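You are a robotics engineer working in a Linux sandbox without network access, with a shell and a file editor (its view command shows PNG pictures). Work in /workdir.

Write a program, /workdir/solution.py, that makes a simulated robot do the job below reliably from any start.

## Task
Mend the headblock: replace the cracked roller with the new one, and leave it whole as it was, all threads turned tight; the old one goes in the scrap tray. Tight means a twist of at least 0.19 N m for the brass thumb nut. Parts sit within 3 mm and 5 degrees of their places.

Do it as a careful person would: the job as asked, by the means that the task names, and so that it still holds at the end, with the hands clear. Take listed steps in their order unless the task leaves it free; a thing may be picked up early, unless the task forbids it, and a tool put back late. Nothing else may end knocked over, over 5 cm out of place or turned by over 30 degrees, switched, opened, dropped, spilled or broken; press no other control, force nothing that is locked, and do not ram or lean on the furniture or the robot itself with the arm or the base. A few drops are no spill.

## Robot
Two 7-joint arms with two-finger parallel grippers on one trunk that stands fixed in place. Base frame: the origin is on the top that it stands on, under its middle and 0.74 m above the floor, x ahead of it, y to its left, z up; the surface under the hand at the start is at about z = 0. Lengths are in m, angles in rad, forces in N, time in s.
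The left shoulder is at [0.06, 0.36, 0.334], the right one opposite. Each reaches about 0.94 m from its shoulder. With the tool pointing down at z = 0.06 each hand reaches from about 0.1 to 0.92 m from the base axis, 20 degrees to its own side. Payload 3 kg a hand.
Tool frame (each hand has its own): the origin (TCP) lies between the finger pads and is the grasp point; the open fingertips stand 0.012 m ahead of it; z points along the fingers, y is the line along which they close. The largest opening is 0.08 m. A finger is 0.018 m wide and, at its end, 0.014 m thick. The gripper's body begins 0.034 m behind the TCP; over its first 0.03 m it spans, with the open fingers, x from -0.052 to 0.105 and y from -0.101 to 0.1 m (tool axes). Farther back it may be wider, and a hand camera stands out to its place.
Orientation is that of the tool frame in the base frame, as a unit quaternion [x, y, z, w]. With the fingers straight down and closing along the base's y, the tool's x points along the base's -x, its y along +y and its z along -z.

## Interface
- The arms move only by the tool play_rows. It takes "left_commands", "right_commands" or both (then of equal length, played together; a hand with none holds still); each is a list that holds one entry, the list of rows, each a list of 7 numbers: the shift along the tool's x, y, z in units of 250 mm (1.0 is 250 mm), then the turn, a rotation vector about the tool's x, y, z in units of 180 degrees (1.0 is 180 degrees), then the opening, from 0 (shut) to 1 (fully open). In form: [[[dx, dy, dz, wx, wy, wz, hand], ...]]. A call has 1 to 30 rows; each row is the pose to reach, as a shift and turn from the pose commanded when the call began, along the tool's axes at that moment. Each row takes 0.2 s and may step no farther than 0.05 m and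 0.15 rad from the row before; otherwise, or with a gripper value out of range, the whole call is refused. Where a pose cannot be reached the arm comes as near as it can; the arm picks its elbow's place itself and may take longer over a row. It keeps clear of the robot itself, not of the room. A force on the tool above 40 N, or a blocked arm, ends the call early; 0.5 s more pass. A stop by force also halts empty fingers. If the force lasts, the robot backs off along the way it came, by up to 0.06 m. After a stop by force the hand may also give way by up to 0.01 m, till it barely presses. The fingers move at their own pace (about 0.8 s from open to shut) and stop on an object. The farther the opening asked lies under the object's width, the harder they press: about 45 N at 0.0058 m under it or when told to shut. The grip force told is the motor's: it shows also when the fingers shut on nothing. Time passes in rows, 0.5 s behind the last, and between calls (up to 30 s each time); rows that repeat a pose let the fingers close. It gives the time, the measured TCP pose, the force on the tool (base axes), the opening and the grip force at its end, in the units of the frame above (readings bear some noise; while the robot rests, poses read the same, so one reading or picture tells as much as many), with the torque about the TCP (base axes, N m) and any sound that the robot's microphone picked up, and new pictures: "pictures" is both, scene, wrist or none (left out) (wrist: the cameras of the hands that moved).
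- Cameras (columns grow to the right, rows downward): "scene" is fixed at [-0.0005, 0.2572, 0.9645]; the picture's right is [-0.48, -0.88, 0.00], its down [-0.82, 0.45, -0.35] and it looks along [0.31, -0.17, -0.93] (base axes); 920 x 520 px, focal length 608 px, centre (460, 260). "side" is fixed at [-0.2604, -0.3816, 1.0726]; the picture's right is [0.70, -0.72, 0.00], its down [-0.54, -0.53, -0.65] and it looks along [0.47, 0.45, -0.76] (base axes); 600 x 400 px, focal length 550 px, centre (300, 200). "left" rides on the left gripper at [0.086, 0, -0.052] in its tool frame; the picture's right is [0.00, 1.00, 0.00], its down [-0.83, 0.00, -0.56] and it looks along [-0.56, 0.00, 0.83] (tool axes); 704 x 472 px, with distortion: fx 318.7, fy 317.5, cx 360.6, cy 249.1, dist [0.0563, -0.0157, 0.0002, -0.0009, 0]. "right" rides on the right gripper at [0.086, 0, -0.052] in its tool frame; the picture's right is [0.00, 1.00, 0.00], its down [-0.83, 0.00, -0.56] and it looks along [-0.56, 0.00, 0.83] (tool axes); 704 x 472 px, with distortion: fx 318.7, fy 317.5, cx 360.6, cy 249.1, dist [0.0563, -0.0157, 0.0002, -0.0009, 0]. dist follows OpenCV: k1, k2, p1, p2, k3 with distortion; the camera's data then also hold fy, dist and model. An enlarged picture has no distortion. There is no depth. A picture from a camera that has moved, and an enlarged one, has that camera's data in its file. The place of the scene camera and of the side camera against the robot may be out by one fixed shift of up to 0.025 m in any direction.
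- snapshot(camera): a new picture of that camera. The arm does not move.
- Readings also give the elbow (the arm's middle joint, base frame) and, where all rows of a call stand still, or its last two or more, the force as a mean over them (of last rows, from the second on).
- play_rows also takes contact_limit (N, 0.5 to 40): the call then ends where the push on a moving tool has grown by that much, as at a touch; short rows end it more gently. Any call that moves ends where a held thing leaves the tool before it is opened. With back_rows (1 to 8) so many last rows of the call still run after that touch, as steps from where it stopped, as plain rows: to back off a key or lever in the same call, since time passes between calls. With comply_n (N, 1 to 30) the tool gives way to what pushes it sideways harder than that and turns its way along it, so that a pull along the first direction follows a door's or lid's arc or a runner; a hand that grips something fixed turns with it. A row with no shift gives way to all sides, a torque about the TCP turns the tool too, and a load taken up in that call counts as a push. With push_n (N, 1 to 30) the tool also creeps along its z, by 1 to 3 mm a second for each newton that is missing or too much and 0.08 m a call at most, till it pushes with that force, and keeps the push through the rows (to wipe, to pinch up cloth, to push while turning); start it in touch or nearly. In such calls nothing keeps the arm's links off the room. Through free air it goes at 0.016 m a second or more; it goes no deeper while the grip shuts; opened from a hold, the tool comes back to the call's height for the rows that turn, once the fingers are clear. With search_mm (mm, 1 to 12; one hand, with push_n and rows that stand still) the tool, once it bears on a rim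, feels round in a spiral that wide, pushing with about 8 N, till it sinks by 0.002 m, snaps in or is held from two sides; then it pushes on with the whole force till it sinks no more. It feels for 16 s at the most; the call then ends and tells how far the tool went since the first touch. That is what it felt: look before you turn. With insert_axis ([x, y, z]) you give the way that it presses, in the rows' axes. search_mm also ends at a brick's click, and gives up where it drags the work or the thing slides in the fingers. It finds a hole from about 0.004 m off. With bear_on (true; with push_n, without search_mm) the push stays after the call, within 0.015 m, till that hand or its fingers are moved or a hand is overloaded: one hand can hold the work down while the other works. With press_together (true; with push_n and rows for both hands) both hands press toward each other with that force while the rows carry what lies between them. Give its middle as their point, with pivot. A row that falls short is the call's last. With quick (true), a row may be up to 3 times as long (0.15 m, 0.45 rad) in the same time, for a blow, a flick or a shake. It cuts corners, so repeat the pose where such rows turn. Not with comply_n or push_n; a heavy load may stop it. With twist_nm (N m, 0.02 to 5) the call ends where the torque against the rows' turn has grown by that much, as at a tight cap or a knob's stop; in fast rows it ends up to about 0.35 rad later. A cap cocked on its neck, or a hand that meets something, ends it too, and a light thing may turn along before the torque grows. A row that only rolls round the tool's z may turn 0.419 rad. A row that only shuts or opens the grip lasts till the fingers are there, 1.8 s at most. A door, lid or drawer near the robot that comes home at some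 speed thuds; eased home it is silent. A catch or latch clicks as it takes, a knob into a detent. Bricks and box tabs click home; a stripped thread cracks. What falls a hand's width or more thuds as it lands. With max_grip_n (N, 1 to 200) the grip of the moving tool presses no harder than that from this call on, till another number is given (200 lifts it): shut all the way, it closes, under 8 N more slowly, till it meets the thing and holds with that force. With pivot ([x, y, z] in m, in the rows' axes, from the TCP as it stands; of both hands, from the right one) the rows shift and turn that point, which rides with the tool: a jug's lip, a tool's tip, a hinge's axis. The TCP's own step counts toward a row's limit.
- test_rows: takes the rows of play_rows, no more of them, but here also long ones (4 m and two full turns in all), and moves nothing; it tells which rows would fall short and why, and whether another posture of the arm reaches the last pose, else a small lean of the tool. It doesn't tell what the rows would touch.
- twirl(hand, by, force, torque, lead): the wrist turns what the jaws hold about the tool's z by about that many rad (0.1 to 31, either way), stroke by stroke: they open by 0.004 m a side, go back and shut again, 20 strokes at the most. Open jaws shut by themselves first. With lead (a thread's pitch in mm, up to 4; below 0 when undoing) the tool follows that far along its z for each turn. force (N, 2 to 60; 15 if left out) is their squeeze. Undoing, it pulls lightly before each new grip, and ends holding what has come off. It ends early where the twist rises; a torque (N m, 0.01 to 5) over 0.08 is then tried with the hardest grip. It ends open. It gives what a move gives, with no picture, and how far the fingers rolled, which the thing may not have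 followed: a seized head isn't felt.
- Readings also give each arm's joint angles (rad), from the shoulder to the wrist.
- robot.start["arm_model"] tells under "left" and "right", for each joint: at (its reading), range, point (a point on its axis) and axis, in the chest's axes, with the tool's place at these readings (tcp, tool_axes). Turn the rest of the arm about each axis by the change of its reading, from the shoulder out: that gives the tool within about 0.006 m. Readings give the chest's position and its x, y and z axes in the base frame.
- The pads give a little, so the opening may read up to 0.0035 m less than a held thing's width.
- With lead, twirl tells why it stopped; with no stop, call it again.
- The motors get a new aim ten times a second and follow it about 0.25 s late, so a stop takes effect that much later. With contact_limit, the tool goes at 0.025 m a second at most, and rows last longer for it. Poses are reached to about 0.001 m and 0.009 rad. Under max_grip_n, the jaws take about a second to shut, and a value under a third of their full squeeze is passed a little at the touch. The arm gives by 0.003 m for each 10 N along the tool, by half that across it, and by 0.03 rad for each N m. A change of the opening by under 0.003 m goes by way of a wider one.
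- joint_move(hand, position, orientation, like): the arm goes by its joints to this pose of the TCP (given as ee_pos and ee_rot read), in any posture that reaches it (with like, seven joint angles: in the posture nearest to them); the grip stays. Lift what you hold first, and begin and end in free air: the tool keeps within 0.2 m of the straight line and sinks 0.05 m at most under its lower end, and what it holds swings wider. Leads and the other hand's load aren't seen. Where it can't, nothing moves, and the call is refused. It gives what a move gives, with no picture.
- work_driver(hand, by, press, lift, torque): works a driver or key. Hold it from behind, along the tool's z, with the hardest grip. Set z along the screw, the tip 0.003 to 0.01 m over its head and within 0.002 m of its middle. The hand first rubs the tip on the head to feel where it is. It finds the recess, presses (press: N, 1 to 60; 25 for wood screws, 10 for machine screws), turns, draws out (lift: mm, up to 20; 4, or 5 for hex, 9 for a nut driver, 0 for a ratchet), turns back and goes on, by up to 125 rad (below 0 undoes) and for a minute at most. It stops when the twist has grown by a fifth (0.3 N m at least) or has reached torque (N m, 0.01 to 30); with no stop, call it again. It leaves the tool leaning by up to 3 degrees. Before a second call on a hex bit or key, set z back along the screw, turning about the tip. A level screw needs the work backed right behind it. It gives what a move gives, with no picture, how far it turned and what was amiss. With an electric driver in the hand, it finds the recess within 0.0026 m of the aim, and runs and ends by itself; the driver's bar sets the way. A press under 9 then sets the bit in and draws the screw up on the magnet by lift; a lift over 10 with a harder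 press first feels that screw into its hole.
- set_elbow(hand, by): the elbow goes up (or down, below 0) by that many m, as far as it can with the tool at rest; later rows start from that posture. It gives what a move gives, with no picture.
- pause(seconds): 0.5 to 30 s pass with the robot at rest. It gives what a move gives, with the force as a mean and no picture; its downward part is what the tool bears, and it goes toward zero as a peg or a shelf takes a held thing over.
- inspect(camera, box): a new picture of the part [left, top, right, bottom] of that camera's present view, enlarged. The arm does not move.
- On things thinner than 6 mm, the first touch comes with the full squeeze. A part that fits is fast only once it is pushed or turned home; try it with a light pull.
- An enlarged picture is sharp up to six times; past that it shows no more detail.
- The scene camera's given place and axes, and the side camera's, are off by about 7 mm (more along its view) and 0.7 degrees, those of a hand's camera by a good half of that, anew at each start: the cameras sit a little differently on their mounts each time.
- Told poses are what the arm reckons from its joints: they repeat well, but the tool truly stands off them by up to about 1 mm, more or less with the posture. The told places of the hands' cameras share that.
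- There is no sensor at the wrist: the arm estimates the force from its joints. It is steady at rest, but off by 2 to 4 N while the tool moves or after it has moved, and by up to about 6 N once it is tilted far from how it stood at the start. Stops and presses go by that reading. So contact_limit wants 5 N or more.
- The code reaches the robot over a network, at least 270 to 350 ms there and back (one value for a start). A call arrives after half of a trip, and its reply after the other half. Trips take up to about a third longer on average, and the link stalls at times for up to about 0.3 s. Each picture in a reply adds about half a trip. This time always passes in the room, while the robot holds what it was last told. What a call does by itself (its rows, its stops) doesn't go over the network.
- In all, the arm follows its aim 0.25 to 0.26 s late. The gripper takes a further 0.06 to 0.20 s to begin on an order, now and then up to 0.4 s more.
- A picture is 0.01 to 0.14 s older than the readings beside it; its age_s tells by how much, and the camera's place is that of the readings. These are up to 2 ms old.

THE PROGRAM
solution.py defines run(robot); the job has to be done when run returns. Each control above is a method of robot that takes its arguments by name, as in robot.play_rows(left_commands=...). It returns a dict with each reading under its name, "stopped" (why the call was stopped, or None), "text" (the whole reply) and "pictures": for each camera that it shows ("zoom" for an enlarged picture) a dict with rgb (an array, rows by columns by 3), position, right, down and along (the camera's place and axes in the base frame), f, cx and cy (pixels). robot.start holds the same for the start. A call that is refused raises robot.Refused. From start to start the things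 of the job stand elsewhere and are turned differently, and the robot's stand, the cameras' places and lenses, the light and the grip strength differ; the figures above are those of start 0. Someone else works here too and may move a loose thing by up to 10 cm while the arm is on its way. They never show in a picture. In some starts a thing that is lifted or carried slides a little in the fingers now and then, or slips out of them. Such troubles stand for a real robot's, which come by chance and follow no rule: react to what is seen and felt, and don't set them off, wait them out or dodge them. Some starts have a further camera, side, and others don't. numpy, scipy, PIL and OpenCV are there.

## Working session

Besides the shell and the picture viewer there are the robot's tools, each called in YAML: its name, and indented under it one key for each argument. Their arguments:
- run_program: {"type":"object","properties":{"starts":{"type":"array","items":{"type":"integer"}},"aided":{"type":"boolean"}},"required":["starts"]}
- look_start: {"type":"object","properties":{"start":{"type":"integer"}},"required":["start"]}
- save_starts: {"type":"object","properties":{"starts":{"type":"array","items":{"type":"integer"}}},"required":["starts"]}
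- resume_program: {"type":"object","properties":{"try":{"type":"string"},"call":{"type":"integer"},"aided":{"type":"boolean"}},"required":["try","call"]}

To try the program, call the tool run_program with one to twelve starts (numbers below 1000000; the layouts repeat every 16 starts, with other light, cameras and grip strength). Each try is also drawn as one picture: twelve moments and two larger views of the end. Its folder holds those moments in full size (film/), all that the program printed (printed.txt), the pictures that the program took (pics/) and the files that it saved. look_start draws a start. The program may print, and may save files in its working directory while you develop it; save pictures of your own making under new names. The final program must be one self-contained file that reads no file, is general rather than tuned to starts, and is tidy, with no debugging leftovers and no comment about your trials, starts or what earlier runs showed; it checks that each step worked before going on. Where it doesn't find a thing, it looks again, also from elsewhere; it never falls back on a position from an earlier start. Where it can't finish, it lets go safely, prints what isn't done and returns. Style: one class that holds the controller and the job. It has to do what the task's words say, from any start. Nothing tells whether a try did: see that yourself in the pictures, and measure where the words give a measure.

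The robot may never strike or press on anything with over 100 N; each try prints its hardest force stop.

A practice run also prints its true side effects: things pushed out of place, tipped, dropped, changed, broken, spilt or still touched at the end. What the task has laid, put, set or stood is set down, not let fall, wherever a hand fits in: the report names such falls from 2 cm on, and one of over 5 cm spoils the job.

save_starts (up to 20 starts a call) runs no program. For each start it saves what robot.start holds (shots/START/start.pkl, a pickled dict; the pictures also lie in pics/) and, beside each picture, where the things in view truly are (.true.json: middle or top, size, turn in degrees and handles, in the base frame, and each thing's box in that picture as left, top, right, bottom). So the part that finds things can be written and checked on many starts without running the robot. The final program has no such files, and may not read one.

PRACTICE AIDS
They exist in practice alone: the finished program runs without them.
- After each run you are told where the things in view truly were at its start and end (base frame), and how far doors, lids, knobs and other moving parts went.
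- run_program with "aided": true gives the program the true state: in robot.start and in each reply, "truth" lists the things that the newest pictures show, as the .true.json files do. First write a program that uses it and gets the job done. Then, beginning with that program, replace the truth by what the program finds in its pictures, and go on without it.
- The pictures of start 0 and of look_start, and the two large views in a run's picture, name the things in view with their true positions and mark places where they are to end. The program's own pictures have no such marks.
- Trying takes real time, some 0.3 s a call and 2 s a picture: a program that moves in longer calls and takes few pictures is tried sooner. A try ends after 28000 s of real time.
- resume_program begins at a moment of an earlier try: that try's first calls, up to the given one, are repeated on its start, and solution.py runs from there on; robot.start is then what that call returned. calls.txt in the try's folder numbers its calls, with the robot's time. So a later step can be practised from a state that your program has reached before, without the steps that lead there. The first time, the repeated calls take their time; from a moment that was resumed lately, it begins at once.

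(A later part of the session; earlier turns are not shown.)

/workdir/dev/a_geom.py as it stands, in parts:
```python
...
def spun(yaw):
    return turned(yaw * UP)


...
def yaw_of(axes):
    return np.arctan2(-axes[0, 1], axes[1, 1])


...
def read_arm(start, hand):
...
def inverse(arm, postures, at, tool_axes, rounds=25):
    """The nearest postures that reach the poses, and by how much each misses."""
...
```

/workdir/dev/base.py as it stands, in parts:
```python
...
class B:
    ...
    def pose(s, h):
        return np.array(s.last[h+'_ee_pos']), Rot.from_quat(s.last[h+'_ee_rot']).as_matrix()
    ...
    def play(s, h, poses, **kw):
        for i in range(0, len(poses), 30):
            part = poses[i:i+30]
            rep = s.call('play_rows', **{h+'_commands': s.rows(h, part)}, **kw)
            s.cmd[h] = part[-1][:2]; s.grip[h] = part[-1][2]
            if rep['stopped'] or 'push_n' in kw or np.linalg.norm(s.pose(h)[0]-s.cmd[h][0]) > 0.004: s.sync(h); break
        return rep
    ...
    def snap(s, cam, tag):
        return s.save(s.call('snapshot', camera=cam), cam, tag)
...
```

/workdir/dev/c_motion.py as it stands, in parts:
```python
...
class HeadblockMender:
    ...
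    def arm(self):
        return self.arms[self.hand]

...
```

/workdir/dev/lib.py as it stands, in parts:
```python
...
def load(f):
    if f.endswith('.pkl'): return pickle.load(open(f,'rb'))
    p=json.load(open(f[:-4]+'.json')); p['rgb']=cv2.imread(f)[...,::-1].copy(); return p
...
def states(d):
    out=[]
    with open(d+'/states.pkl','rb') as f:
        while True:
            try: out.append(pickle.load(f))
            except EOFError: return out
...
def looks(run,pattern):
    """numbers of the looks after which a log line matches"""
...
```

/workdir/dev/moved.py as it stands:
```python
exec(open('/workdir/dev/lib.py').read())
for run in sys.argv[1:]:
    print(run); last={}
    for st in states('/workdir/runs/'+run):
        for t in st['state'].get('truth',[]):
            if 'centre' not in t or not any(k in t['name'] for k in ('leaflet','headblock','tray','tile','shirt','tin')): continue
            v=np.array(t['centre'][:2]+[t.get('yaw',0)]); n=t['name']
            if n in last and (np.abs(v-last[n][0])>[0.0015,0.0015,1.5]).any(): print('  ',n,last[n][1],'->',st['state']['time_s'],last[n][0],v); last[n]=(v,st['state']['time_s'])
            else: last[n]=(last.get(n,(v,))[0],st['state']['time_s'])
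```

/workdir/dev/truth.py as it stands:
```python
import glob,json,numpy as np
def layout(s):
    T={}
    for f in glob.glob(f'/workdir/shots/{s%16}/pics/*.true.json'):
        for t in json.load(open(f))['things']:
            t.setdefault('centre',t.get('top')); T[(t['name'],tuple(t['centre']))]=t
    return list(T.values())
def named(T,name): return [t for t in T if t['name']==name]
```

run_program:
  starts: [3,6,7,9,13,2,5,4]
  aided: true

```text
start 3: the program ran to its end; ended at 760 s after 429 calls; force stops 4, the hardest at 40 N; side effects: none; picture: runs/018_start3/film.png
truly, at the start (base frame, m): headblock middle [0.236, 0.025, 0.035], turned -87.0 degrees; new roller middle [0.066, 0.143, 0.01], turned 16.0 degrees; head cover middle [0.236, 0.025, 0.053], turned -87.0 degrees; brass thumb nut middle [0.232, 0.103, 0.065], turned -87.0 degrees; brass thumb nut middle [0.241, -0.053, 0.065], turned -87.0 degrees; cracked roller middle [0.226, -0.012, 0.034], turned -87.0 degrees; scrap tray top [0.236, -0.183, 0.004], turned -84.0 degrees; green tile block middle [0.56, 0.36, 0.048], turned 89.0 degrees; headblock leaflet middle [0.482, -0.008, 0.133], turned -79.0 degrees
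truly, at the end (base frame, m): headblock middle [0.232, 0.01, 0.035], turned -88.0 degrees; new roller middle [0.066, 0.143, 0.01], turned 16.0 degrees; head cover middle [0.476, -0.327, 0.006], turned -120.0 degrees; brass thumb nut middle [0.161, 0.23, 0.007], turned 83.0 degrees; brass thumb nut middle [0.34, -0.129, 0.007], turned -37.0 degrees; cracked roller middle [0.361, -0.209, 0.01], turned -92.0 degrees; scrap tray top [0.236, -0.183, 0.004], turned -84.0 degrees; scrap tray middle [0.236, -0.183, 0.014], turned -84.0 degrees; headblock leaflet middle [0.482, -0.008, 0.133], turned -79.0 degrees; red tour shirt middle [0.337, -0.469, 0.032], its own corners (two of the hem, then the upper outer ends) [[0.416, -0.465, 0.001], [0.344, -0.473, 0.001], [0.288, -0.371, 0.001], [0.392, -0.546, 0.001]], the middle of its top edge [0.253, -0.447, 0.005], 20% lying open; step four key middle [0.569, 0.689, 0.123], slid to -0.0 (shut 0.0, open 0.003); step five key middle [0.611, 0.689, 0.123], slid to -0.0 (shut 0.0, open 0.003); step three key middle [0.527, 0.689, 0.123], slid to -0.0 (shut 0.0, open 0.003); step six key middle [0.653, 0.689, 0.123], slid to -0.0 (shut 0.0, open 0.003); step two key middle [0.485, 0.689, 0.123], slid to -0.0 (shut 0.0, open 0.003); step seven key middle [0.695, 0.689, 0.123], slid to -0.0 (shut 0.0, open 0.003)
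truly, parts that move: step four key slides from 0 (shut) to 3 (open) mm: -0 at the start, -0 to -0 on the way, -0 at the end; step five key slides from 0 (shut) to 3 (open) mm: -0 at the start, -0 to -0 on the way, -0 at the end; step three key slides from 0 (shut) to 3 (open) mm: -0 at the start, -0 to -0 on the way, -0 at the end; step six key slides from 0 (shut) to 3 (open) mm: -0 at the start, -0 to -0 on the way, -0 at the end; step two key slides from 0 (shut) to 3 (open) mm: -0 at the start, -0 to -0 on the way, -0 at the end; step seven key slides from 0 (shut) to 3 (open) mm: -0 at the start, -0 to -0 on the way, -0 at the end; step one key slides from 0 (shut) to 3 (open) mm: -0 at the start, -0 to -0 on the way, -0 at the end
take off the second nut: the arm met something.
take off the second nut: the arm met something.
take off the second nut: the arm met something.
put the cracked roller in the scrap tray: the arm finds no way there.
put the cracked roller in the scrap tray: the arm finds no way there.
put the cracked roller in the scrap tray: the arm finds no way there.
put the cracked roller in the scrap tray: the arm finds no way there.
put the cracked roller in the scrap tray: the arm finds no way there.
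put the cracked roller in the scrap tray: the arm finds no way there.
put the cracked roller in the scrap tray: the arm finds no way there.
put the cracked roller in the scrap tray: the arm finds no way there.
Not done: put the cracked roller in the scrap tray; put the new roller on; put the cover on; do up the first nut; do up the second nut; see that the cracked roller is still in the tray

start 6: the program ran to its end; ended at 310 s after 229 calls; force stops 0; side effects: none; picture: runs/018_start6/film.png
truly, at the start (base frame, m): headblock middle [0.165, 0.107, 0.035], turned -70.0 degrees; new roller middle [0.288, 0.086, 0.01], turned 168.0 degrees; head cover middle [0.165, 0.107, 0.053], turned -70.0 degrees; brass thumb nut middle [0.138, 0.18, 0.065], turned -70.0 degrees; brass thumb nut middle [0.191, 0.033, 0.065], turned -70.0 degrees; cracked roller middle [0.166, 0.069, 0.034], turned -70.0 degrees; scrap tray top [0.285, -0.171, 0.004], turned -78.0 degrees; headblock leaflet middle [0.533, 0.051, 0.133], turned -110.0 degrees; green tile block middle [0.56, 0.41, 0.048], turned 89.0 degrees; green tour shirt middle [0.343, 0.541, 0.032], its own corners (two of the hem, then the upper outer ends) [[0.264, 0.537, 0.001], [0.336, 0.545, 0.001], [0.392, 0.443, 0.001], [0.288, 0.618, 0.001]], the middle of its top edge [0.427, 0.519, 0.005], 20% lying open; step two key middle [0.485, 0.739, 0.123], slid to -0.0 (shut 0.0, open 0.003); step three key middle [0.527, 0.739, 0.123], slid to -0.0 (shut 0.0, open 0.003); step one key middle [0.443, 0.739, 0.123], slid to -0.0 (shut 0.0, open 0.003); step four key middle [0.569, 0.739, 0.123], slid to -0.0 (shut 0.0, open 0.003); step five key middle [0.611, 0.739, 0.123], slid to -0.0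 (shut 0.0, open 0.003); step six key middle [0.653, 0.739, 0.123], slid to -0.0 (shut 0.0, open 0.003)
truly, at the end (base frame, m): headblock middle [0.165, 0.107, 0.035], turned -70.0 degrees; new roller middle [0.288, 0.086, 0.01], turned 168.0 degrees; head cover middle [0.165, 0.107, 0.053], turned -70.0 degrees; brass thumb nut middle [0.138, 0.18, 0.065], turned -70.0 degrees; brass thumb nut middle [0.191, 0.033, 0.065], turned -70.0 degrees; cracked roller middle [0.166, 0.069, 0.034], turned -70.0 degrees; green spares tray middle [0.277, 0.326, 0.006], turned -67.0 degrees; scrap tray middle [0.285, -0.171, 0.014], turned -78.0 degrees; headblock leaflet middle [0.533, 0.051, 0.133], turned -110.0 degrees; step four key middle [0.569, 0.739, 0.123], slid to -0.0 (shut 0.0, open 0.003); step five key middle [0.611, 0.739, 0.123], slid to -0.0 (shut 0.0, open 0.003); step three key middle [0.527, 0.739, 0.123], slid to -0.0 (shut 0.0, open 0.003); step six key middle [0.653, 0.739, 0.123], slid to -0.0 (shut 0.0, open 0.003); step two key middle [0.485, 0.739, 0.123], slid to -0.0 (shut 0.0, open 0.003); step seven key middle [0.695, 0.739, 0.123], slid to -0.0 (shut 0.0, open 0.003); step one key middle [0.443, 0.739, 0.123], slid to -0.0 (shut 0.0, open 0.003)
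truly, parts that move: step two key slides from 0 (shut) to 3 (open) mm: -0 at the start, -0 to -0 on the way, -0 at the end; step three key slides from 0 (shut) to 3 (open) mm: -0 at the start, -0 to -0 on the way, -0 at the end; step one key slides from 0 (shut) to 3 (open) mm: -0 at the start, -0 to -0 on the way, -0 at the end; step four key slides from 0 (shut) to 3 (open) mm: -0 at the start, -0 to -0 on the way, -0 at the end; step five key slides from 0 (shut) to 3 (open) mm: -0 at the start, -0 to -0 on the way, -0 at the end; step six key slides from 0 (shut) to 3 (open) mm: -0 at the start, -0 to -0 on the way, -0 at the end; step seven key slides from 0 (shut) to 3 (open) mm: -0 at the start, -0 to -0 on the way, -0 at the end
find the headblock: the views of the headblock disagree.
find the headblock: the views of the headblock disagree.
find the headblock: the views of the headblock disagree.
find the headblock: the views of the headblock disagree.
find the headblock: the views of the headblock disagree.
find the headblock: the views of the headblock disagree.
find the headblock: the views of the headblock disagree.
find the headblock: the views of the headblock disagree.
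Not done: find the headblock; take off the first nut; take off the second nut; take off the cover; look into the headblock; put the cracked roller in the scrap tray; put the new roller on; put the cover on; do up the first nut; do up the second nut; see that the cracked roller is still in the tray

start 7: the program ran to its end; ended at 1135 s after 563 calls; force stops 2, the hardest at 40 N; side effects: none; picture: runs/018_start7/film.png
truly, at the start (base frame, m): headblock middle [0.165, 0.152, 0.035], turned -85.0 degrees; new roller middle [0.357, 0.176, 0.01], turned -49.0 degrees; head cover middle [0.165, 0.152, 0.053], turned -85.0 degrees; brass thumb nut middle [0.157, 0.23, 0.065], turned -85.0 degrees; brass thumb nut middle [0.172, 0.074, 0.065], turned -85.0 degrees; cracked roller middle [0.156, 0.115, 0.034], turned -85.0 degrees; scrap tray top [0.32, -0.002, 0.004], turned 0.0 degrees; headblock leaflet middle [0.541, 0.1, 0.133], turned -97.0 degrees; green tour shirt middle [0.343, 0.591, 0.032], its own corners (two of the hem, then the upper outer ends) [[0.264, 0.587, 0.001], [0.336, 0.595, 0.001], [0.392, 0.493, 0.001], [0.288, 0.668, 0.001]], the middle of its top edge [0.427, 0.569, 0.005], 20% lying open; green spares tray middle [0.318, 0.375, 0.006], turned -88.0 degrees; green tile block middle [0.56, 0.46, 0.048], turned 89.0 degrees; plectrum tin middle [0.14, 0.5, 0.008], turned -87.0 degrees; fifth c synthesiser key middle [0.275, 0.795, 0.124], turned to -0.0 degrees (shut 0.0, open 4.0); step one key middle [0.443, 0.789, 0.123], slid to -0.0 (shut 0.0, open 0.003); fourth b synthesiser key middle [0.252, 0.789, 0.124], turned to -0.0 degrees (shut 0.0, open 4.0); fourth a synthesiser key middle [0.227, 0.781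, 0.123], turned to -0.0 degrees (shut 0.0, open 4.0)
truly, at the end (base frame, m): headblock middle [0.167, 0.15, 0.035], turned -83.0 degrees; new roller middle [0.159, 0.113, 0.034], turned 19.0 degrees; head cover middle [0.166, 0.151, 0.052], turned -83.0 degrees; brass thumb nut middle [0.157, 0.228, 0.065], turned 148.0 degrees; brass thumb nut middle [0.176, 0.073, 0.065], turned 108.0 degrees; cracked roller middle [0.321, 0.0, 0.014], turned -123.0 degrees; scrap tray top [0.32, -0.002, 0.004], turned 0.0 degrees; scrap tray middle [0.32, -0.002, 0.014], turned 0.0 degrees; headblock leaflet middle [0.541, 0.1, 0.133], turned -97.0 degrees; red tour shirt middle [0.337, -0.369, 0.032], its own corners (two of the hem, then the upper outer ends) [[0.416, -0.365, 0.001], [0.344, -0.373, 0.001], [0.288, -0.271, 0.001], [0.392, -0.446, 0.001]], the middle of its top edge [0.253, -0.347, 0.005], 20% lying open; green spares tray middle [0.318, 0.375, 0.006], turned -88.0 degrees; green tile block middle [0.56, 0.46, 0.048], turned 89.0 degrees
truly, parts that move: fifth c synthesiser key turns from 0 (shut) to 4 (open) degrees: -0 at the start, -0 to -0 on the way, -0 at the end; step one key slides from 0 (shut) to 3 (open) mm: -0 at the start, -0 to -0 on the way, -0 at the end; fourth b synthesiser key turns from 0 (shut) to 4 (open) degrees: -0 at the start, -0 to -0 on the way, -0 at the end; fourth a synthesiser key turns from 0 (shut) to 4 (open) degrees: -0 at the start, -0 to -0 on the way, -0 at the end
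take off the second nut: the arm met something.
take off the second nut: the arm met something.
do up the first nut: the nut slipped out of the fingers.
The headblock is mended.

start 9: the program ran to its end; ended at 1113 s after 591 calls; force stops 22, the hardest at 120 N; side effects: none; picture: runs/018_start9/film.png
truly, at the start (base frame, m): headblock middle [0.164, 0.01, 0.035], turned -73.0 degrees; new roller middle [0.145, 0.182, 0.01], turned -7.0 degrees; head cover middle [0.164, 0.01, 0.053], turned -73.0 degrees; brass thumb nut middle [0.141, 0.085, 0.065], turned -73.0 degrees; brass thumb nut middle [0.186, -0.064, 0.065], turned -73.0 degrees; cracked roller middle [0.162, -0.028, 0.034], turned -73.0 degrees; scrap tray top [0.325, -0.205, 0.004], turned -84.0 degrees; headblock leaflet middle [0.547, -0.083, 0.133], turned -78.0 degrees; green tile block middle [0.56, 0.36, 0.048], turned 89.0 degrees; green spares tray middle [0.295, 0.221, 0.006], turned -93.0 degrees; green tour shirt middle [0.343, 0.491, 0.032], its own corners (two of the hem, then the upper outer ends) [[0.264, 0.487, 0.001], [0.336, 0.495, 0.001], [0.392, 0.393, 0.001], [0.288, 0.568, 0.001]], the middle of its top edge [0.427, 0.469, 0.005], 20% lying open
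truly, at the end (base frame, m): headblock middle [0.16, -0.012, 0.035], turned -80.0 degrees; new roller middle [0.154, -0.049, 0.034], turned 13.0 degrees; head cover middle [0.16, -0.012, 0.052], turned -80.0 degrees; brass thumb nut middle [0.146, 0.065, 0.065], turned 106.0 degrees; brass thumb nut middle [0.174, -0.088, 0.065], turned -117.0 degrees; cracked roller middle [0.326, -0.205, 0.014], turned -85.0 degrees; scrap tray top [0.325, -0.205, 0.004], turned -84.0 degrees; scrap tray middle [0.325, -0.205, 0.014], turned -84.0 degrees; headblock leaflet middle [0.547, -0.083, 0.133], turned -78.0 degrees; red tour shirt middle [0.337, -0.469, 0.032], its own corners (two of the hem, then the upper outer ends) [[0.416, -0.465, 0.001], [0.344, -0.473, 0.001], [0.288, -0.371, 0.001], [0.392, -0.546, 0.001]], the middle of its top edge [0.253, -0.447, 0.005], 20% lying open; step four key middle [0.569, 0.689, 0.123], slid to -0.0 (shut 0.0, open 0.003); step five key middle [0.611, 0.689, 0.123], slid to -0.0 (shut 0.0, open 0.003); step three key middle [0.527, 0.689, 0.123], slid to -0.0 (shut 0.0, open 0.003); step six key middle [0.653, 0.689, 0.123], slid to -0.0 (shut 0.0, open 0.003); step two key middle [0.485, 0.689, 0.123], slid to -0.0 (shut 0.0, open 0.003); step seven key middle [0.695, 0.689, 0.123], slid to -0.0 (shut 0.0, open 0.003)
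truly, parts that move: step four key slides from 0 (shut) to 3 (open) mm: -0 at the start, -0 to -0 on the way, -0 at the end; step five key slides from 0 (shut) to 3 (open) mm: -0 at the start, -0 to -0 on the way, -0 at the end; step three key slides from 0 (shut) to 3 (open) mm: -0 at the start, -0 to -0 on the way, -0 at the end; step six key slides from 0 (shut) to 3 (open) mm: -0 at the start, -0 to -0 on the way, -0 at the end; step two key slides from 0 (shut) to 3 (open) mm: -0 at the start, -0 to -0 on the way, -0 at the end; step seven key slides from 0 (shut) to 3 (open) mm: -0 at the start, -0 to -0 on the way, -0 at the end; step one key slides from 0 (shut) to 3 (open) mm: -0 at the start, -0 to -0 on the way, -0 at the end
take off the second nut: the arm met something.
take off the second nut: the arm met something.
take off the second nut: the arm met something.
take off the second nut: the arm met something.
do up the second nut: the arm met something.
do up the second nut: the arm met something.
do up the second nut: the arm met something.
do up the second nut: the arm met something.
The headblock is mended.

start 13: the program ran to its end; ended at 780 s after 431 calls; force stops 3, the hardest at 41 N; side effects: none; picture: runs/018_start13/film.png
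truly, at the start (base frame, m): headblock middle [0.303, -0.039, 0.035], turned -137.0 degrees; new roller middle [0.124, 0.157, 0.01], turned 144.0 degrees; head cover middle [0.303, -0.039, 0.053], turned -137.0 degrees; brass thumb nut middle [0.361, 0.014, 0.065], turned -137.0 degrees; brass thumb nut middle [0.246, -0.092, 0.065], turned -137.0 degrees; cracked roller middle [0.268, -0.054, 0.034], turned -137.0 degrees; scrap tray top [0.296, -0.313, 0.004], turned -116.0 degrees; headblock leaflet middle [0.543, -0.022, 0.133], turned -86.0 degrees; green tile block middle [0.56, 0.26, 0.048], turned 89.0 degrees; green spares tray middle [0.32, 0.171, 0.006], turned -77.0 degrees; scrap tray middle [0.296, -0.313, 0.014], turned -116.0 degrees; red tour shirt middle [0.337, -0.569, 0.032], its own corners (two of the hem, then the upper outer ends) [[0.416, -0.565, 0.001], [0.344, -0.573, 0.001], [0.288, -0.471, 0.001], [0.392, -0.646, 0.001]], the middle of its top edge [0.253, -0.547, 0.005], 20% lying open
truly, at the end (base frame, m): headblock middle [0.301, -0.042, 0.035], turned -137.0 degrees; new roller middle [0.124, 0.157, 0.01], turned 144.0 degrees; head cover middle [0.46, -0.349, 0.006], turned -150.0 degrees; brass thumb nut middle [0.22, 0.05, 0.007], turned 143.0 degrees; brass thumb nut middle [0.341, -0.17, 0.007], turned 47.0 degrees; cracked roller middle [0.2, 0.131, 0.01], turned 146.0 degrees; scrap tray top [0.296, -0.313, 0.004], turned -116.0 degrees; green spares tray middle [0.32, 0.171, 0.006], turned -77.0 degrees; plectrum tin middle [0.14, 0.3, 0.008], turned -87.0 degrees; green tour shirt middle [0.343, 0.391, 0.032], its own corners (two of the hem, then the upper outer ends) [[0.264, 0.387, 0.001], [0.336, 0.395, 0.001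], [0.392, 0.293, 0.001], [0.288, 0.468, 0.001]], the middle of its top edge [0.427, 0.369, 0.005], 20% lying open; step four key middle [0.569, 0.589, 0.123], slid to -0.0 (shut 0.0, open 0.003); step five key middle [0.611, 0.589, 0.123], slid to -0.0 (shut 0.0, open 0.003); step six key middle [0.653, 0.589, 0.123], slid to -0.0 (shut 0.0, open 0.003); headblock leaflet middle [0.543, -0.022, 0.133], turned -86.0 degrees; step seven key middle [0.695, 0.589, 0.123], slid to -0.0 (shut 0.0, open 0.003); step one key middle [0.443, 0.589, 0.123], slid to -0.0 (shut 0.0, open 0.003)
truly, parts that move: step four key slides from 0 (shut) to 3 (open) mm: -0 at the start, -0 to -0 on the way, -0 at the end; step five key slides from 0 (shut) to 3 (open) mm: -0 at the start, -0 to -0 on the way, -0 at the end; step three key slides from 0 (shut) to 3 (open) mm: -0 at the start, -0 to -0 on the way, -0 at the end; step six key slides from 0 (shut) to 3 (open) mm: -0 at the start, -0 to -0 on the way, -0 at the end; step two key slides from 0 (shut) to 3 (open) mm: -0 at the start, -0 to -0 on the way, -0 at the end; step seven key slides from 0 (shut) to 3 (open) mm: -0 at the start, -0 to -0 on the way, -0 at the end; drum machine voice knob turns from 0 (shut) to 120 (open) degrees: 0 at the start, 0 to 0 on the way, 0 at the end; step one key slides from 0 (shut) to 3 (open) mm: -0 at the start, -0 to -0 on the way, -0 at the end
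find the headblock: the views of the headblock disagree.
take off the second nut: the arm met something.
take off the second nut: the arm met something.
put the cracked roller in the scrap tray: the arm finds no way there.
put the cracked roller in the scrap tray: the arm finds no way there.
put the cracked roller in the scrap tray: the arm finds no way there.
put the cracked roller in the scrap tray: the arm finds no way there.
put the cracked roller in the scrap tray: the arm finds no way there.
put the cracked roller in the scrap tray: the arm finds no way there.
put the cracked roller in the scrap tray: the arm finds no way there.
put the cracked roller in the scrap tray: the arm finds no way there.
Not done: put the cracked roller in the scrap tray; put the new roller on; put the cover on; do up the first nut; do up the second nut; see that the cracked roller is still in the tray

start 2: the program ran to its end; ended at 615 s after 295 calls; force stops 0; side effects: none; picture: runs/018_start2/film.png
truly, at the start (base frame, m): headblock middle [0.366, 0.168, 0.035], turned -88.0 degrees; new roller middle [0.256, 0.208, 0.01], turned -175.0 degrees; head cover middle [0.366, 0.168, 0.053], turned -88.0 degrees; brass thumb nut middle [0.363, 0.246, 0.065], turned -88.0 degrees; brass thumb nut middle [0.369, 0.09, 0.065], turned -88.0 degrees; cracked roller middle [0.356, 0.131, 0.034], turned -88.0 degrees; scrap tray top [0.288, -0.103, 0.004], turned 72.0 degrees; green tile block middle [0.56, 0.46, 0.048], turned 89.0 degrees; headblock leaflet middle [0.538, 0.107, 0.133], turned -90.0 degrees; green tour shirt middle [0.343, 0.591, 0.032], its own corners (two of the hem, then the upper outer ends) [[0.264, 0.587, 0.001], [0.336, 0.595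, 0.001], [0.392, 0.493, 0.001], [0.288, 0.668, 0.001]], the middle of its top edge [0.427, 0.569, 0.005], 20% lying open; green spares tray middle [0.296, 0.38, 0.006], turned -82.0 degrees; step two key middle [0.485, 0.789, 0.123], slid to -0.0 (shut 0.0, open 0.003); step eight key middle [0.737, 0.789, 0.123], slid to -0.0 (shut 0.0, open 0.003)
truly, at the end (base frame, m): headblock middle [0.366, 0.165, 0.035], turned -88.0 degrees; new roller middle [0.355, 0.129, 0.034], turned 175.0 degrees; head cover middle [0.366, 0.165, 0.052], turned -88.0 degrees; brass thumb nut middle [0.363, 0.243, 0.065], turned 141.0 degrees; brass thumb nut middle [0.369, 0.087, 0.065], turned 155.0 degrees; cracked roller middle [0.29, -0.102, 0.014], turned -115.0 degrees; scrap tray top [0.288, -0.103, 0.004], turned 72.0 degrees; scrap tray middle [0.288, -0.103, 0.014], turned 72.0 degrees; red tour shirt middle [0.337, -0.369, 0.032], its own corners (two of the hem, then the upper outer ends) [[0.416, -0.365, 0.001], [0.344, -0.373, 0.001], [0.288, -0.271, 0.001], [0.392, -0.446, 0.001]], the middle of its top edge [0.253, -0.347, 0.005], 20% lying open; headblock leaflet middle [0.538, 0.107, 0.133], turned -90.0 degrees; red pedal lead middle [0.305, -0.491, -0.009]; green tile block middle [0.56, 0.46, 0.048], turned 89.0 degrees; yellow pedal lead middle [0.305, -0.507, -0.009]; step four key middle [0.569, 0.789, 0.123], slid to -0.0 (shut 0.0, open 0.003); step five key middle [0.611, 0.789, 0.123], slid to -0.0 (shut 0.0, open 0.003)
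truly, parts that move: step two key slides from 0 (shut) to 3 (open) mm: -0 at the start, -0 to -0 on the way, -0 at the end; step eight key slides from 0 (shut) to 3 (open) mm: -0 at the start, -0 to -0 on the way, -0 at the end; step four key slides from 0 (shut) to 3 (open) mm: -0 at the start, -0 to -0 on the way, -0 at the end; step five key slides from 0 (shut) to 3 (open) mm: -0 at the start, -0 to -0 on the way, -0 at the end
The headblock is mended.

start 5: the program ran to its end; ended at 675 s after 323 calls; force stops 1, the hardest at 40 N; side effects: none; picture: runs/018_start5/film.png
truly, at the start (base frame, m): headblock middle [0.216, 0.125, 0.035], turned -92.0 degrees; new roller middle [0.228, 0.34, 0.014], turned 18.0 degrees; head cover middle [0.216, 0.125, 0.053], turned -92.0 degrees; brass thumb nut middle [0.218, 0.203, 0.065], turned -92.0 degrees; brass thumb nut middle [0.214, 0.047, 0.065], turned -92.0 degrees; cracked roller middle [0.203, 0.089, 0.034], turned -92.0 degrees; scrap tray top [0.229, -0.088, 0.004], turned -65.0 degrees; headblock leaflet middle [0.463, 0.12, 0.133], turned -84.0 degrees; green tour shirt middle [0.343, 0.591, 0.032], its own corners (two of the hem, then the upper outer ends) [[0.264, 0.587, 0.001], [0.336, 0.595, 0.001], [0.392, 0.493, 0.001], [0.288, 0.668, 0.001]], the middle of its top edge [0.427, 0.569, 0.005], 20% lying open; green tile block middle [0.56, 0.46, 0.048], turned 89.0 degrees; step one key middle [0.443, 0.789, 0.123], slid to -0.0 (shut 0.0, open 0.003); step two key middle [0.485, 0.789, 0.123], slid to -0.0 (shut 0.0, open 0.003); step three key middle [0.527, 0.789, 0.123], slid to -0.0 (shut 0.0, open 0.003); step four key middle [0.569, 0.789, 0.123], slid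 to -0.0 (shut 0.0, open 0.003); scrap tray middle [0.229, -0.088, 0.014], turned -65.0 degrees; fifth c synthesiser key middle [0.275, 0.795, 0.124], turned to -0.0 degrees (shut 0.0, open 4.0)
truly, at the end (base frame, m): headblock middle [0.215, 0.122, 0.035], turned -91.0 degrees; new roller middle [0.202, 0.086, 0.034], turned -18.0 degrees; head cover middle [0.215, 0.123, 0.052], turned -91.0 degrees; brass thumb nut middle [0.216, 0.2, 0.065], turned -102.0 degrees; brass thumb nut middle [0.213, 0.044, 0.065], turned -60.0 degrees; cracked roller middle [0.229, -0.086, 0.014], turned -175.0 degrees; scrap tray top [0.229, -0.088, 0.004], turned -65.0 degrees; scrap tray middle [0.229, -0.088, 0.014], turned -65.0 degrees; headblock leaflet middle [0.463, 0.123, 0.133], turned -84.0 degrees; red tour shirt middle [0.337, -0.369, 0.032], its own corners (two of the hem, then the upper outer ends) [[0.416, -0.365, 0.001], [0.344, -0.373, 0.001], [0.288, -0.271, 0.001], [0.392, -0.446, 0.001]], the middle of its top edge [0.253, -0.347, 0.005], 20% lying open; green tile block middle [0.56, 0.46, 0.048], turned 89.0 degrees; step four key middle [0.569, 0.789, 0.123], slid to -0.0 (shut 0.0, open 0.003)
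truly, parts that move: step one key slides from 0 (shut) to 3 (open) mm: -0 at the start, -0 to -0 on the way, -0 at the end; step two key slides from 0 (shut) to 3 (open) mm: -0 at the start, -0 to -0 on the way, -0 at the end; step three key slides from 0 (shut) to 3 (open) mm: -0 at the start, -0 to -0 on the way, -0 at the end; step four key slides from 0 (shut) to 3 (open) mm: -0 at the start, -0 to -0 on the way, -0 at the end; fifth c synthesiser key turns from 0 (shut) to 4 (open) degrees: -0 at the start, -0 to -0 on the way, -0 at the end
take off the second nut: the arm met something.
The headblock is mended.

start 4: the program ran to its end; ended at 594 s after 344 calls; force stops 2, the hardest at 40 N; side effects: none; picture: runs/018_start4/film.png
truly, at the start (base frame, m): headblock middle [0.337, -0.009, 0.035], turned -89.0 degrees; new roller middle [0.235, 0.133, 0.01], turned -106.0 degrees; head cover middle [0.337, -0.009, 0.053], turned -89.0 degrees; brass thumb nut middle [0.337, 0.069, 0.065], turned -89.0 degrees; brass thumb nut middle [0.338, -0.087, 0.065], turned -89.0 degrees; cracked roller middle [0.326, -0.045, 0.034], turned -89.0 degrees; scrap tray top [0.147, -0.086, 0.004], turned -61.0 degrees; headblock leaflet middle [0.543, -0.045, 0.133], turned -86.0 degrees; green tile block middle [0.56, 0.36, 0.048], turned 89.0 degrees; red tour shirt middle [0.337, -0.469, 0.032], its own corners (two of the hem, then the upper outer ends) [[0.416, -0.465, 0.001], [0.344, -0.473, 0.001], [0.288, -0.371, 0.001], [0.392, -0.546, 0.001]], the middle of its top edge [0.253, -0.447, 0.005], 20% lying open
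truly, at the end (base frame, m): headblock middle [0.338, -0.014, 0.035], turned -89.0 degrees; new roller middle [0.235, 0.133, 0.01], turned -106.0 degrees; head cover middle [0.364, -0.247, 0.006], turned -60.0 degrees; brass thumb nut middle [0.18, 0.071, 0.007], turned 173.0 degrees; brass thumb nut middle [0.219, 0.01, 0.007], turned -23.0 degrees; cracked roller middle [0.326, -0.05, 0.034], turned -89.0 degrees; scrap tray top [0.147, -0.086, 0.004], turned -61.0 degrees; headblock leaflet middle [0.543, -0.045, 0.133], turned -86.0 degrees; scrap tray middle [0.147, -0.086, 0.014], turned -61.0 degrees; green spares tray middle [0.326, 0.262, 0.006], turned -107.0 degrees; step four key middle [0.569, 0.689, 0.123], slid to -0.0 (shut 0.0, open 0.003); step five key middle [0.611, 0.689, 0.123], slid to -0.0 (shut 0.0, open 0.003); step three key middle [0.527, 0.689, 0.123], slid to -0.0 (shut 0.0, open 0.003); step six key middle [0.653, 0.689, 0.123], slid to -0.0 (shut 0.0, open 0.003); step two key middle [0.485, 0.689, 0.123], slid to -0.0 (shut 0.0, open 0.003); step seven key middle [0.695, 0.689, 0.123], slid to -0.0 (shut 0.0, open 0.003)
truly, parts that move: step seven key slides from 0 (shut) to 3 (open) mm: -0 at the start, -0 to -0 on the way, -0 at the end; step eight key slides from 0 (shut) to 3 (open) mm: -0 at the start, -0 to -0 on the way, -0 at the end; drum machine tempo knob turns from 0 (shut) to 270 (open) degrees: 135 at the start, 135 to 135 on the way, 135 at the end; drum machine voice knob turns from 0 (shut) to 120 (open) degrees: 0 at the start, 0 to 0 on the way, 0 at the end; drum machine run key slides from 0 (shut) to 3 (open) mm: -0 at the start, -0 to -0 on the way, -0 at the end; step four key slides from 0 (shut) to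 3 (open) mm: -0 at the start, -0 to -0 on the way, -0 at the end; step five key slides from 0 (shut) to 3 (open) mm: -0 at the start, -0 to -0 on the way, -0 at the end; step three key slides from 0 (shut) to 3 (open) mm: -0 at the start, -0 to -0 on the way, -0 at the end
take off the second nut: the arm met something.
take off the second nut: the arm met something.
put the cracked roller in the scrap tray: the cracked roller is not where it seemed to be.
put the cracked roller in the scrap tray: the fingers meet something beside the cracked roller.
put the cracked roller in the scrap tray: the arm finds no way there.
put the cracked roller in the scrap tray: the arm finds no way there.
put the cracked roller in the scrap tray: the arm finds no way there.
put the cracked roller in the scrap tray: the arm finds no way there.
put the cracked roller in the scrap tray: the arm finds no way there.
put the cracked roller in the scrap tray: the cracked roller is not where it seemed to be.
Not done: put the cracked roller in the scrap tray; put the new roller on; put the cover on; do up the first nut; do up the second nut; see that the cracked roller is still in the tray
```

```bash
cd /workdir; dev/lg 018_start5 100 175 "sight|regrip" | cut -c1-230; python3 dev/moved.py 018_start5 018_start4
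```

```text
123.7 look 12 [0.2177 0.2026 0.0787]
123.7 grip nut q 0.94 [ 0.4822 -0.5891 -0.3771 -0.0085 -0.1122 -0. ] w 0.0244 true off [-1.1 -0.2 -0.5]
123.7 proud 6.549163496825106 5.8
125.7 look 13 [0.2179 0.2026 0.0832]
125.7 grip nut q 0.93 [ 0.2055 -0.3088 -0.1783 -0.0051 0.1239 -0. ] w 0.0244 true off [-1.2 -0.1 0.2]
125.7 away True q 0.81 -> 0.76 [-0.229 -0.3131 0.0227] [ 0.1 0.3 -0.5]
128.3 plan 49 margin 0.050 room 0.024 [ 0.3602 -0.1489 0.018 ] yaw 30
138.0 look 14 [ 0.3603 -0.1484 0.0537]
138.0 grip nut q 0.52 [ 0.861 0.446 0.0644 0.003 0.2659 -0. ] w 0.0244 true off [-0.8 -0.6 -0.3]
142.5 stop row 7 contact [ 0.3616 -0.1486 0.0144] [ 0.3611 -0.1488 0.01 ] [-0.5 -0.6 1.7]
142.5 lower gap 0.4 off [0.5 0.2] [-0.5 -0.6 1.7]
145.0 STEP take off the second nut
145.0 plan 1 margin 0.030 room 0.044 [0.2141 0.0468 0.0725] yaw 22
148.4 look 15 [0.2139 0.0473 0.1926]
148.4 block q 0.86 s 335 [ 0.2155 0.1241 -0.0001] [-0.4905 -0.6283 -0.0746] turn 0.12 true off [ -0.5 -0.9 -35.1]
150.5 look 16 [0.214 0.046 0.1123]
150.5 fetch nut q 0.86 [0.2136 0.0464 0.0649] [-0.1952 0.2164 -0.0841] true off [-0.4 -0.6 -0.1]
154.0 lower gap -0.5 off [-0. 0.3] [ 1. -1.2 1.8]
155.5 width 0.0244 43.1 [ 0.8 -0.6 1.8]
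155.5 proud -0.08413649360643205 0.0
157.4 stop row 6 : the force on the tool passed its limit at 40 N (the readings are from after the stop) [0.2137 0.0458 0.0725] [0.2136 0.0464 0.0732] [ 0.4 -1.2 1.9]
157.4 TROUBLE the arm met something
160.2 STEP take off the second nut
166.1 look 17 [0.2805 0.0498 0.3602]
170.7 look 18 [ 0.3001 -0.1497 0.4201]
173.8 look 19 [0.2996 0.1202 0.3997]
173.8 block q 0.89 s 442 [0.215 0.1238 0. ] [-0.4131 -0.329 0.0012] turn -0.17 true off [ -1. -0.2 -35. ]
173.8 plan 2 margin 0.031 room 0.044 [0.2132 0.0458 0.0725] yaw 45
018_start5
   headblock 180.9 -> 259.8 [  0.216   0.125 -92.   ] [  0.216   0.123 -92.   ]
   headblock leaflet 378.6 -> 392.8 [  0.463   0.12  -84.   ] [  0.463   0.123 -84.   ]
018_start4
   headblock 143.3 -> 160.2 [  0.337  -0.009 -89.   ] [  0.338  -0.012 -89.   ]
   headblock 213.1 -> 289.7 [  0.338  -0.012 -89.   ] [  0.338  -0.014 -89.   ]
```

```bash
cd /workdir && for s in 3 4 5 7 9 13; do echo "== $s"; grep -E "passed its limit|blocked" -B3 runs/018_start$s/log.txt | grep -E "plan|passed|width" | sed -E 's/stopped in //; s/\(right hand\): the force on the tool passed its limit//; s/\(the readings.*one//' | cut -c1-120 | head -8; done; ls runs/018_start5; sed -n 74,80p runs/018_start5/calls.txt
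```

```text
== 3
151.1 width 0.0245 41.1 [-0.3  0.5  2.6]
161.2 stop row 3  at 40 N  [ 0.2394 -0.0549  0.0731] [ 0.2398 -0.054   0.074 ] [-3.3 -1.1  2.4]
188.8 width 0.0259 40.8 [-1.3  1.5  3.2]
191.2 stop row 8  at 40 N  [ 0.2381 -0.0564  0.0738] [ 0.2381 -0.0559  0.0742] [-0.5  2.3  2.3]
223.0 width 0.0242 40.9 [-1.3 -0.3  2.4]
226.4 stop row 12  at 40 N  [ 0.2367 -0.0578  0.0743] [ 0.2371 -0.0568  0.0742] [-0.5 -1.5  0.7]
231.4 stop row 1  at 40 N  [ 0.237  -0.0622  0.074 ] [ 0.2367 -0.0578  0.0743] [-2.1  0.7  1.7]
== 4
148.0 width 0.0261 41.8 [-0.4  1.8 -0.4]
150.7 stop row 10  at 40 N  [ 0.3384 -0.0891  0.0726] [ 0.3387 -0.0882  0.073 ] [-1.7 -0.1 -0.5]
180.3 width 0.0243 42.3 [0.8 3.  1.7]
183.8 stop row 12  at 40 N  [ 0.3393 -0.091   0.0735] [ 0.3396 -0.0903  0.074 ] [ 0.6 -1.9 -1.8]
== 5
155.5 width 0.0244 43.1 [ 0.8 -0.6  1.8]
157.4 stop row 6  at 40 N  [0.2137 0.0458 0.0725] [0.2136 0.0464 0.0732] [ 0.4 -1.2  1.9]
== 7
313.7 width 0.0258 41.9 [ 0.  -1.8  0.9]
320.0 stop row 10  at 40 N  [0.1705 0.0757 0.0727] [0.1716 0.0773 0.0729] [ 1.9 -0.4 -0.8]
368.9 stop row 10  at 40 N  [0.172  0.0745 0.0739] [0.1724 0.0747 0.074 ] [ 2.2 -1.  -0.1]
== 9
222.2 width 0.0261 36.2 [0.  2.9 0.1]
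233.0 stop row 8  at 40 N  [ 0.1851 -0.0653  0.0732] [ 0.1856 -0.0649  0.074 ] [-1.6 -1.3  1.1]
242.2 stop row 1  at 40 N  [ 0.1804 -0.0696  0.0729] [ 0.1851 -0.0653  0.0732] [-1.3  0.8  0.6]
274.1 width 0.0254 35.5 [0.5 0.4 1.4]
284.4 stop row 3  at 54 N  [ 0.181  -0.0702  0.0746] [ 0.1819 -0.0708  0.0748] [-0.2  0.4  0.3]
288.1 stop row 1  at 55 N  [ 0.1817 -0.0723  0.0736] [ 0.181  -0.0702  0.0746] [-0.3  0.1  2.1]
319.0 width 0.0246 35.7 [-3.2 -2.5  8.4]
329.8 stop row 7  at 45 N  [ 0.18   -0.0742  0.0751] [ 0.1812 -0.0738  0.0755] [2.8 0.2 1.2]
== 13
219.7 stop row 12  at 40 N  [ 0.2441 -0.0923  0.0745] [ 0.2456 -0.0923  0.0748] [-0.6 -1.6 -1.2]
221.7 stop row 1  at 40 N  [ 0.2445 -0.0921  0.0744] [ 0.2441 -0.0923  0.0745] [ 0.3 -0.5 -1.7]
278.4 stop row 10  at 41 N  [ 0.2434 -0.0939  0.076 ] [ 0.2444 -0.093   0.0763] [ 0.  -0.6 -1.2]
calls.txt
film
film.png
log.txt
pics
printed.txt
solution.py
states.pkl
74 154.0 s play_rows
75 155.5 s play_rows
76 157.4 s play_rows
77 158.7 s play_rows
78 160.2 s play_rows
79 161.4 s play_rows
80 161.8 s test_rows
```

```bash
cd /workdir && cat > tmp/t2.py <<'EOF'
exec(open('/workdir/dev/lib.py').read())
start=pickle.load(open('shots/0/start.pkl','rb')); arm=read_arm(start,'right'); print(arm.low,arm.high)
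for run in ('018_start5','018_start4','018_start7','018_start2','018_start9'):
    S=states('runs/'+run); seen={}
    for s in S: seen.setdefault(s['shot'],s)
    for n in looks(run,' fetch nut')[:4]:
        st=seen[n]['state']; q=np.array(st['right_joint angles']); R=Rotation.from_quat(st['right_ee_rot']).as_matrix(); p=np.array(st['right_ee_pos']); p[2]-=0.04
        out=[]
        for k in range(13):
            q=inverse(arm,q,p,spun(k*np.pi/8)@R)[0][0]
            if k in (0,6,12): out.append(q.round(2))
        print(run,n,st['time_s'],p.round(3),round(np.degrees(yaw_of(R))),*out)
EOF
python3 tmp/t2.py
```

```text
[-2.8623 -1.7279 -2.8623  0.1047 -2.8623 -0.576  -3.6477] [2.8623 1.7279 2.8623 3.0369 2.8623 3.1241 2.0769]
018_start5 11 47.9 [0.217 0.203 0.073] 22 [ 1.02  0.54  0.27  2.08 -0.27  0.56  1.09] [ 0.6   0.67  0.7   2.05 -0.7   0.67 -0.99] [ 0.32  0.92  1.02  2.   -1.06  0.89 -3.16]
018_start5 16 150.5 [0.214 0.046 0.072] 23 [ 0.36  0.34  0.73  2.57 -0.64  0.38  1.27] [-0.03  0.59  1.08  2.52 -1.07  0.6  -0.8 ] [-0.21  0.88  1.25  2.49 -1.32  0.85 -3.04]
018_start5 21 180.9 [0.214 0.046 0.072] 45 [ 0.17  0.43  0.9   2.55 -0.84  0.45  1.02] [-0.13  0.73  1.17  2.5  -1.2   0.73 -1.12] [-0.24  0.97  1.28  2.48 -1.38  0.94 -3.41]
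018_start5 47 413.5 [ 0.361 -0.149  0.015] 45 [ 0.29  0.37  0.15  2.72 -0.71  0.08  0.36] [-0.19  0.46  0.55  2.65 -1.2   0.25 -1.65] [-0.71  0.78  1.    2.61 -1.51  0.63 -3.65]
018_start4 11 46.0 [0.337 0.069 0.073] -22 [ 0.48  0.43  0.46  2.33 -0.43  0.46  1.69] [ 0.06  0.6   0.86  2.29 -0.86  0.61 -0.38] [-0.19  0.88  1.13  2.25 -1.18  0.85 -2.57]
018_start4 16 143.3 [ 0.339 -0.088  0.072] -45 [ 0.14  0.19  0.54  2.74 -0.39  0.26  1.84] [-0.34  0.32  0.94  2.69 -0.81  0.37 -0.22] [-0.67  0.64  1.21  2.64 -1.22  0.64 -2.31]
018_start4 21 175.8 [ 0.34  -0.09   0.073] 23 [ 0.17  0.18  0.51  2.74 -0.35  0.25  0.61] [-0.3   0.3   0.91  2.7  -0.76  0.35 -1.44] [-0.66  0.6   1.2   2.65 -1.19  0.6  -3.52]
018_start4 26 213.1 [ 0.34  -0.09   0.072] 23 [ 0.18  0.19  0.51  2.74 -0.35  0.26  0.61] [-0.29  0.3   0.9   2.7  -0.76  0.34 -1.44] [-0.66  0.6   1.2   2.64 -1.19  0.6  -3.53]
018_start7 11 47.5 [0.158 0.23  0.073] 112 [ 0.9   0.63  0.5   2.01 -0.5   0.63 -0.22] [ 0.55  0.83  0.89  1.97 -0.91  0.81 -2.35] [ 0.24  1.51  1.42  1.92 -1.57  1.41 -3.65]
018_start7 16 308.5 [0.172 0.078 0.073] 135 [ 0.47  0.39  0.74  2.51 -0.67  0.43 -0.55] [ 0.1   0.64  1.08  2.46 -1.09  0.65 -2.64] [-0.19  1.37  1.39  2.42 -1.57  1.29 -3.65]
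018_start7 21 345.7 [0.172 0.075 0.073] 135 [ 0.46  0.38  0.75  2.52 -0.67  0.42 -0.55] [ 0.09  0.64  1.09  2.47 -1.09  0.65 -2.64] [-0.19  1.36  1.39  2.43 -1.57  1.29 -3.65]
018_start7 26 394.1 [0.174 0.073 0.074] 135 [ 0.46  0.38  0.74  2.52 -0.67  0.42 -0.55] [ 0.08  0.63  1.08  2.47 -1.08  0.63 -2.65] [-0.2   1.37  1.39  2.43 -1.57  1.31 -3.65]
018_start2 11 50.5 [0.362 0.246 0.073] -23 [ 1.    0.74  0.12  1.68 -0.12  0.73  1.57] [ 0.64  0.83  0.55  1.66 -0.56  0.81 -0.53] [ 0.38  1.02  0.89  1.63 -0.93  0.97 -2.71]
018_start2 16 153.5 [0.368 0.089 0.073] -22 [ 0.66  0.46  0.29  2.23 -0.27  0.49  1.54] [ 0.22  0.59  0.71  2.19 -0.7   0.6  -0.53] [-0.09  0.84  1.03  2.15 -1.07  0.82 -2.67]
018_start2 44 379.9 [0.18  0.169 0.014] 90 [ 1.24  0.59  0.09  2.2  -0.15  0.37 -0.12] [ 0.76  0.69  0.52  2.15 -0.75  0.48 -2.06] [ 0.14  1.36  1.22  2.08 -1.55  1.16 -3.65]
018_start2 47 403.6 [0.363 0.244 0.079] -135 [ 0.69  0.8   0.48  1.67 -0.48  0.8  -2.54] [ 0.15  1.56  1.46  1.6  -1.57  1.46 -3.65] [ 0.15  1.57  1.47  1.59 -1.57  1.47 -0.62]
018_start9 11 46.7 [0.142 0.085 0.072] -180 [ 0.92  0.3   0.41  2.54 -0.35  0.35 -1.5 ] [ 0.45  0.43  0.82  2.5  -0.77  0.45 -3.56] [-0.11  1.37  1.39  2.42 -1.57  1.3  -3.65]
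018_start9 16 217.1 [ 0.186 -0.066  0.073] 22 [ 0.09  0.07  0.97  2.94 -0.36  0.17  1.02] [-0.35  0.29  1.25  2.87 -1.02  0.32 -0.86] [-0.55  0.66  1.36  2.83 -1.37  0.65 -3.03]
018_start9 21 268.8 [ 0.182 -0.071  0.073] 22 [ 0.05  0.04  1.05  2.97 -0.23  0.16  0.94] [-0.37  0.24  1.28  2.9  -0.96  0.28 -0.91] [-0.56  0.63  1.37  2.85 -1.36  0.63 -3.03]
018_start9 26 313.9 [ 0.181 -0.074  0.074] 23 [ 0.17  0.02  0.97  2.99 -0.11  0.15  0.85] [-0.23  0.09  1.25  2.96 -0.53  0.17 -1.21] [-0.52  0.47  1.36  2.87 -1.25  0.49 -3.08]
```

```bash
cd /workdir && cat > dev/e13.py <<'EOF'

def run(robot):
    b = B(robot); h = 'right'; b.grip[h] = 0.0
    p0, R0 = b.pose(h)
    def brief(tag, rep):
        p, R = b.pose(h)
        print(tag, 't%.1f' % rep['time_s'], ((p - p0) * 1e3).round(1), 'yaw %.0f' % np.degrees(np.arctan2(-R[0,1], R[1,1])), 'F', rep['right_wrist_force'], 'T', rep['right_wrist_torque'], 'q', np.round(rep['right_joint angles'], 2), 'el', np.round(rep['right_elbow'], 2), (rep['stopped'] or '')[:90])
    def at(a, g, dz=0): return (p0 + [0, 0, dz], Rot.from_euler('z', a).as_matrix() @ R0, g)
    brief('start', robot.start)
    b.play(h, [at(0, .46)] * 3)
    brief('open fwd', b.play(h, [at(k * np.pi / 8, .46) for k in range(1, 13)]))
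    a = np.arctan2(*(b.pose(h)[1] @ R0.T)[[1, 0], 0]) % (2 * np.pi)
    brief('open back', b.play(h, [at(x, .46) for x in np.linspace(a, 0, 14)[1:]]))
    b.play(h, [at(0, 0)] * 3)
    for k in range(2, 13, 2):
        brief(f'held {k}', b.play(h, [at((k - 1) * np.pi / 8, 0, 0.0000625 * (k - 1)), at(k * np.pi / 8, 0, 0.0000625 * k)]))
        if k in (6, 8): b.snap('scene', f's{k}')
EOF
cat dev/base.py dev/e13.py > solution.py
```

```text
(no output)
```

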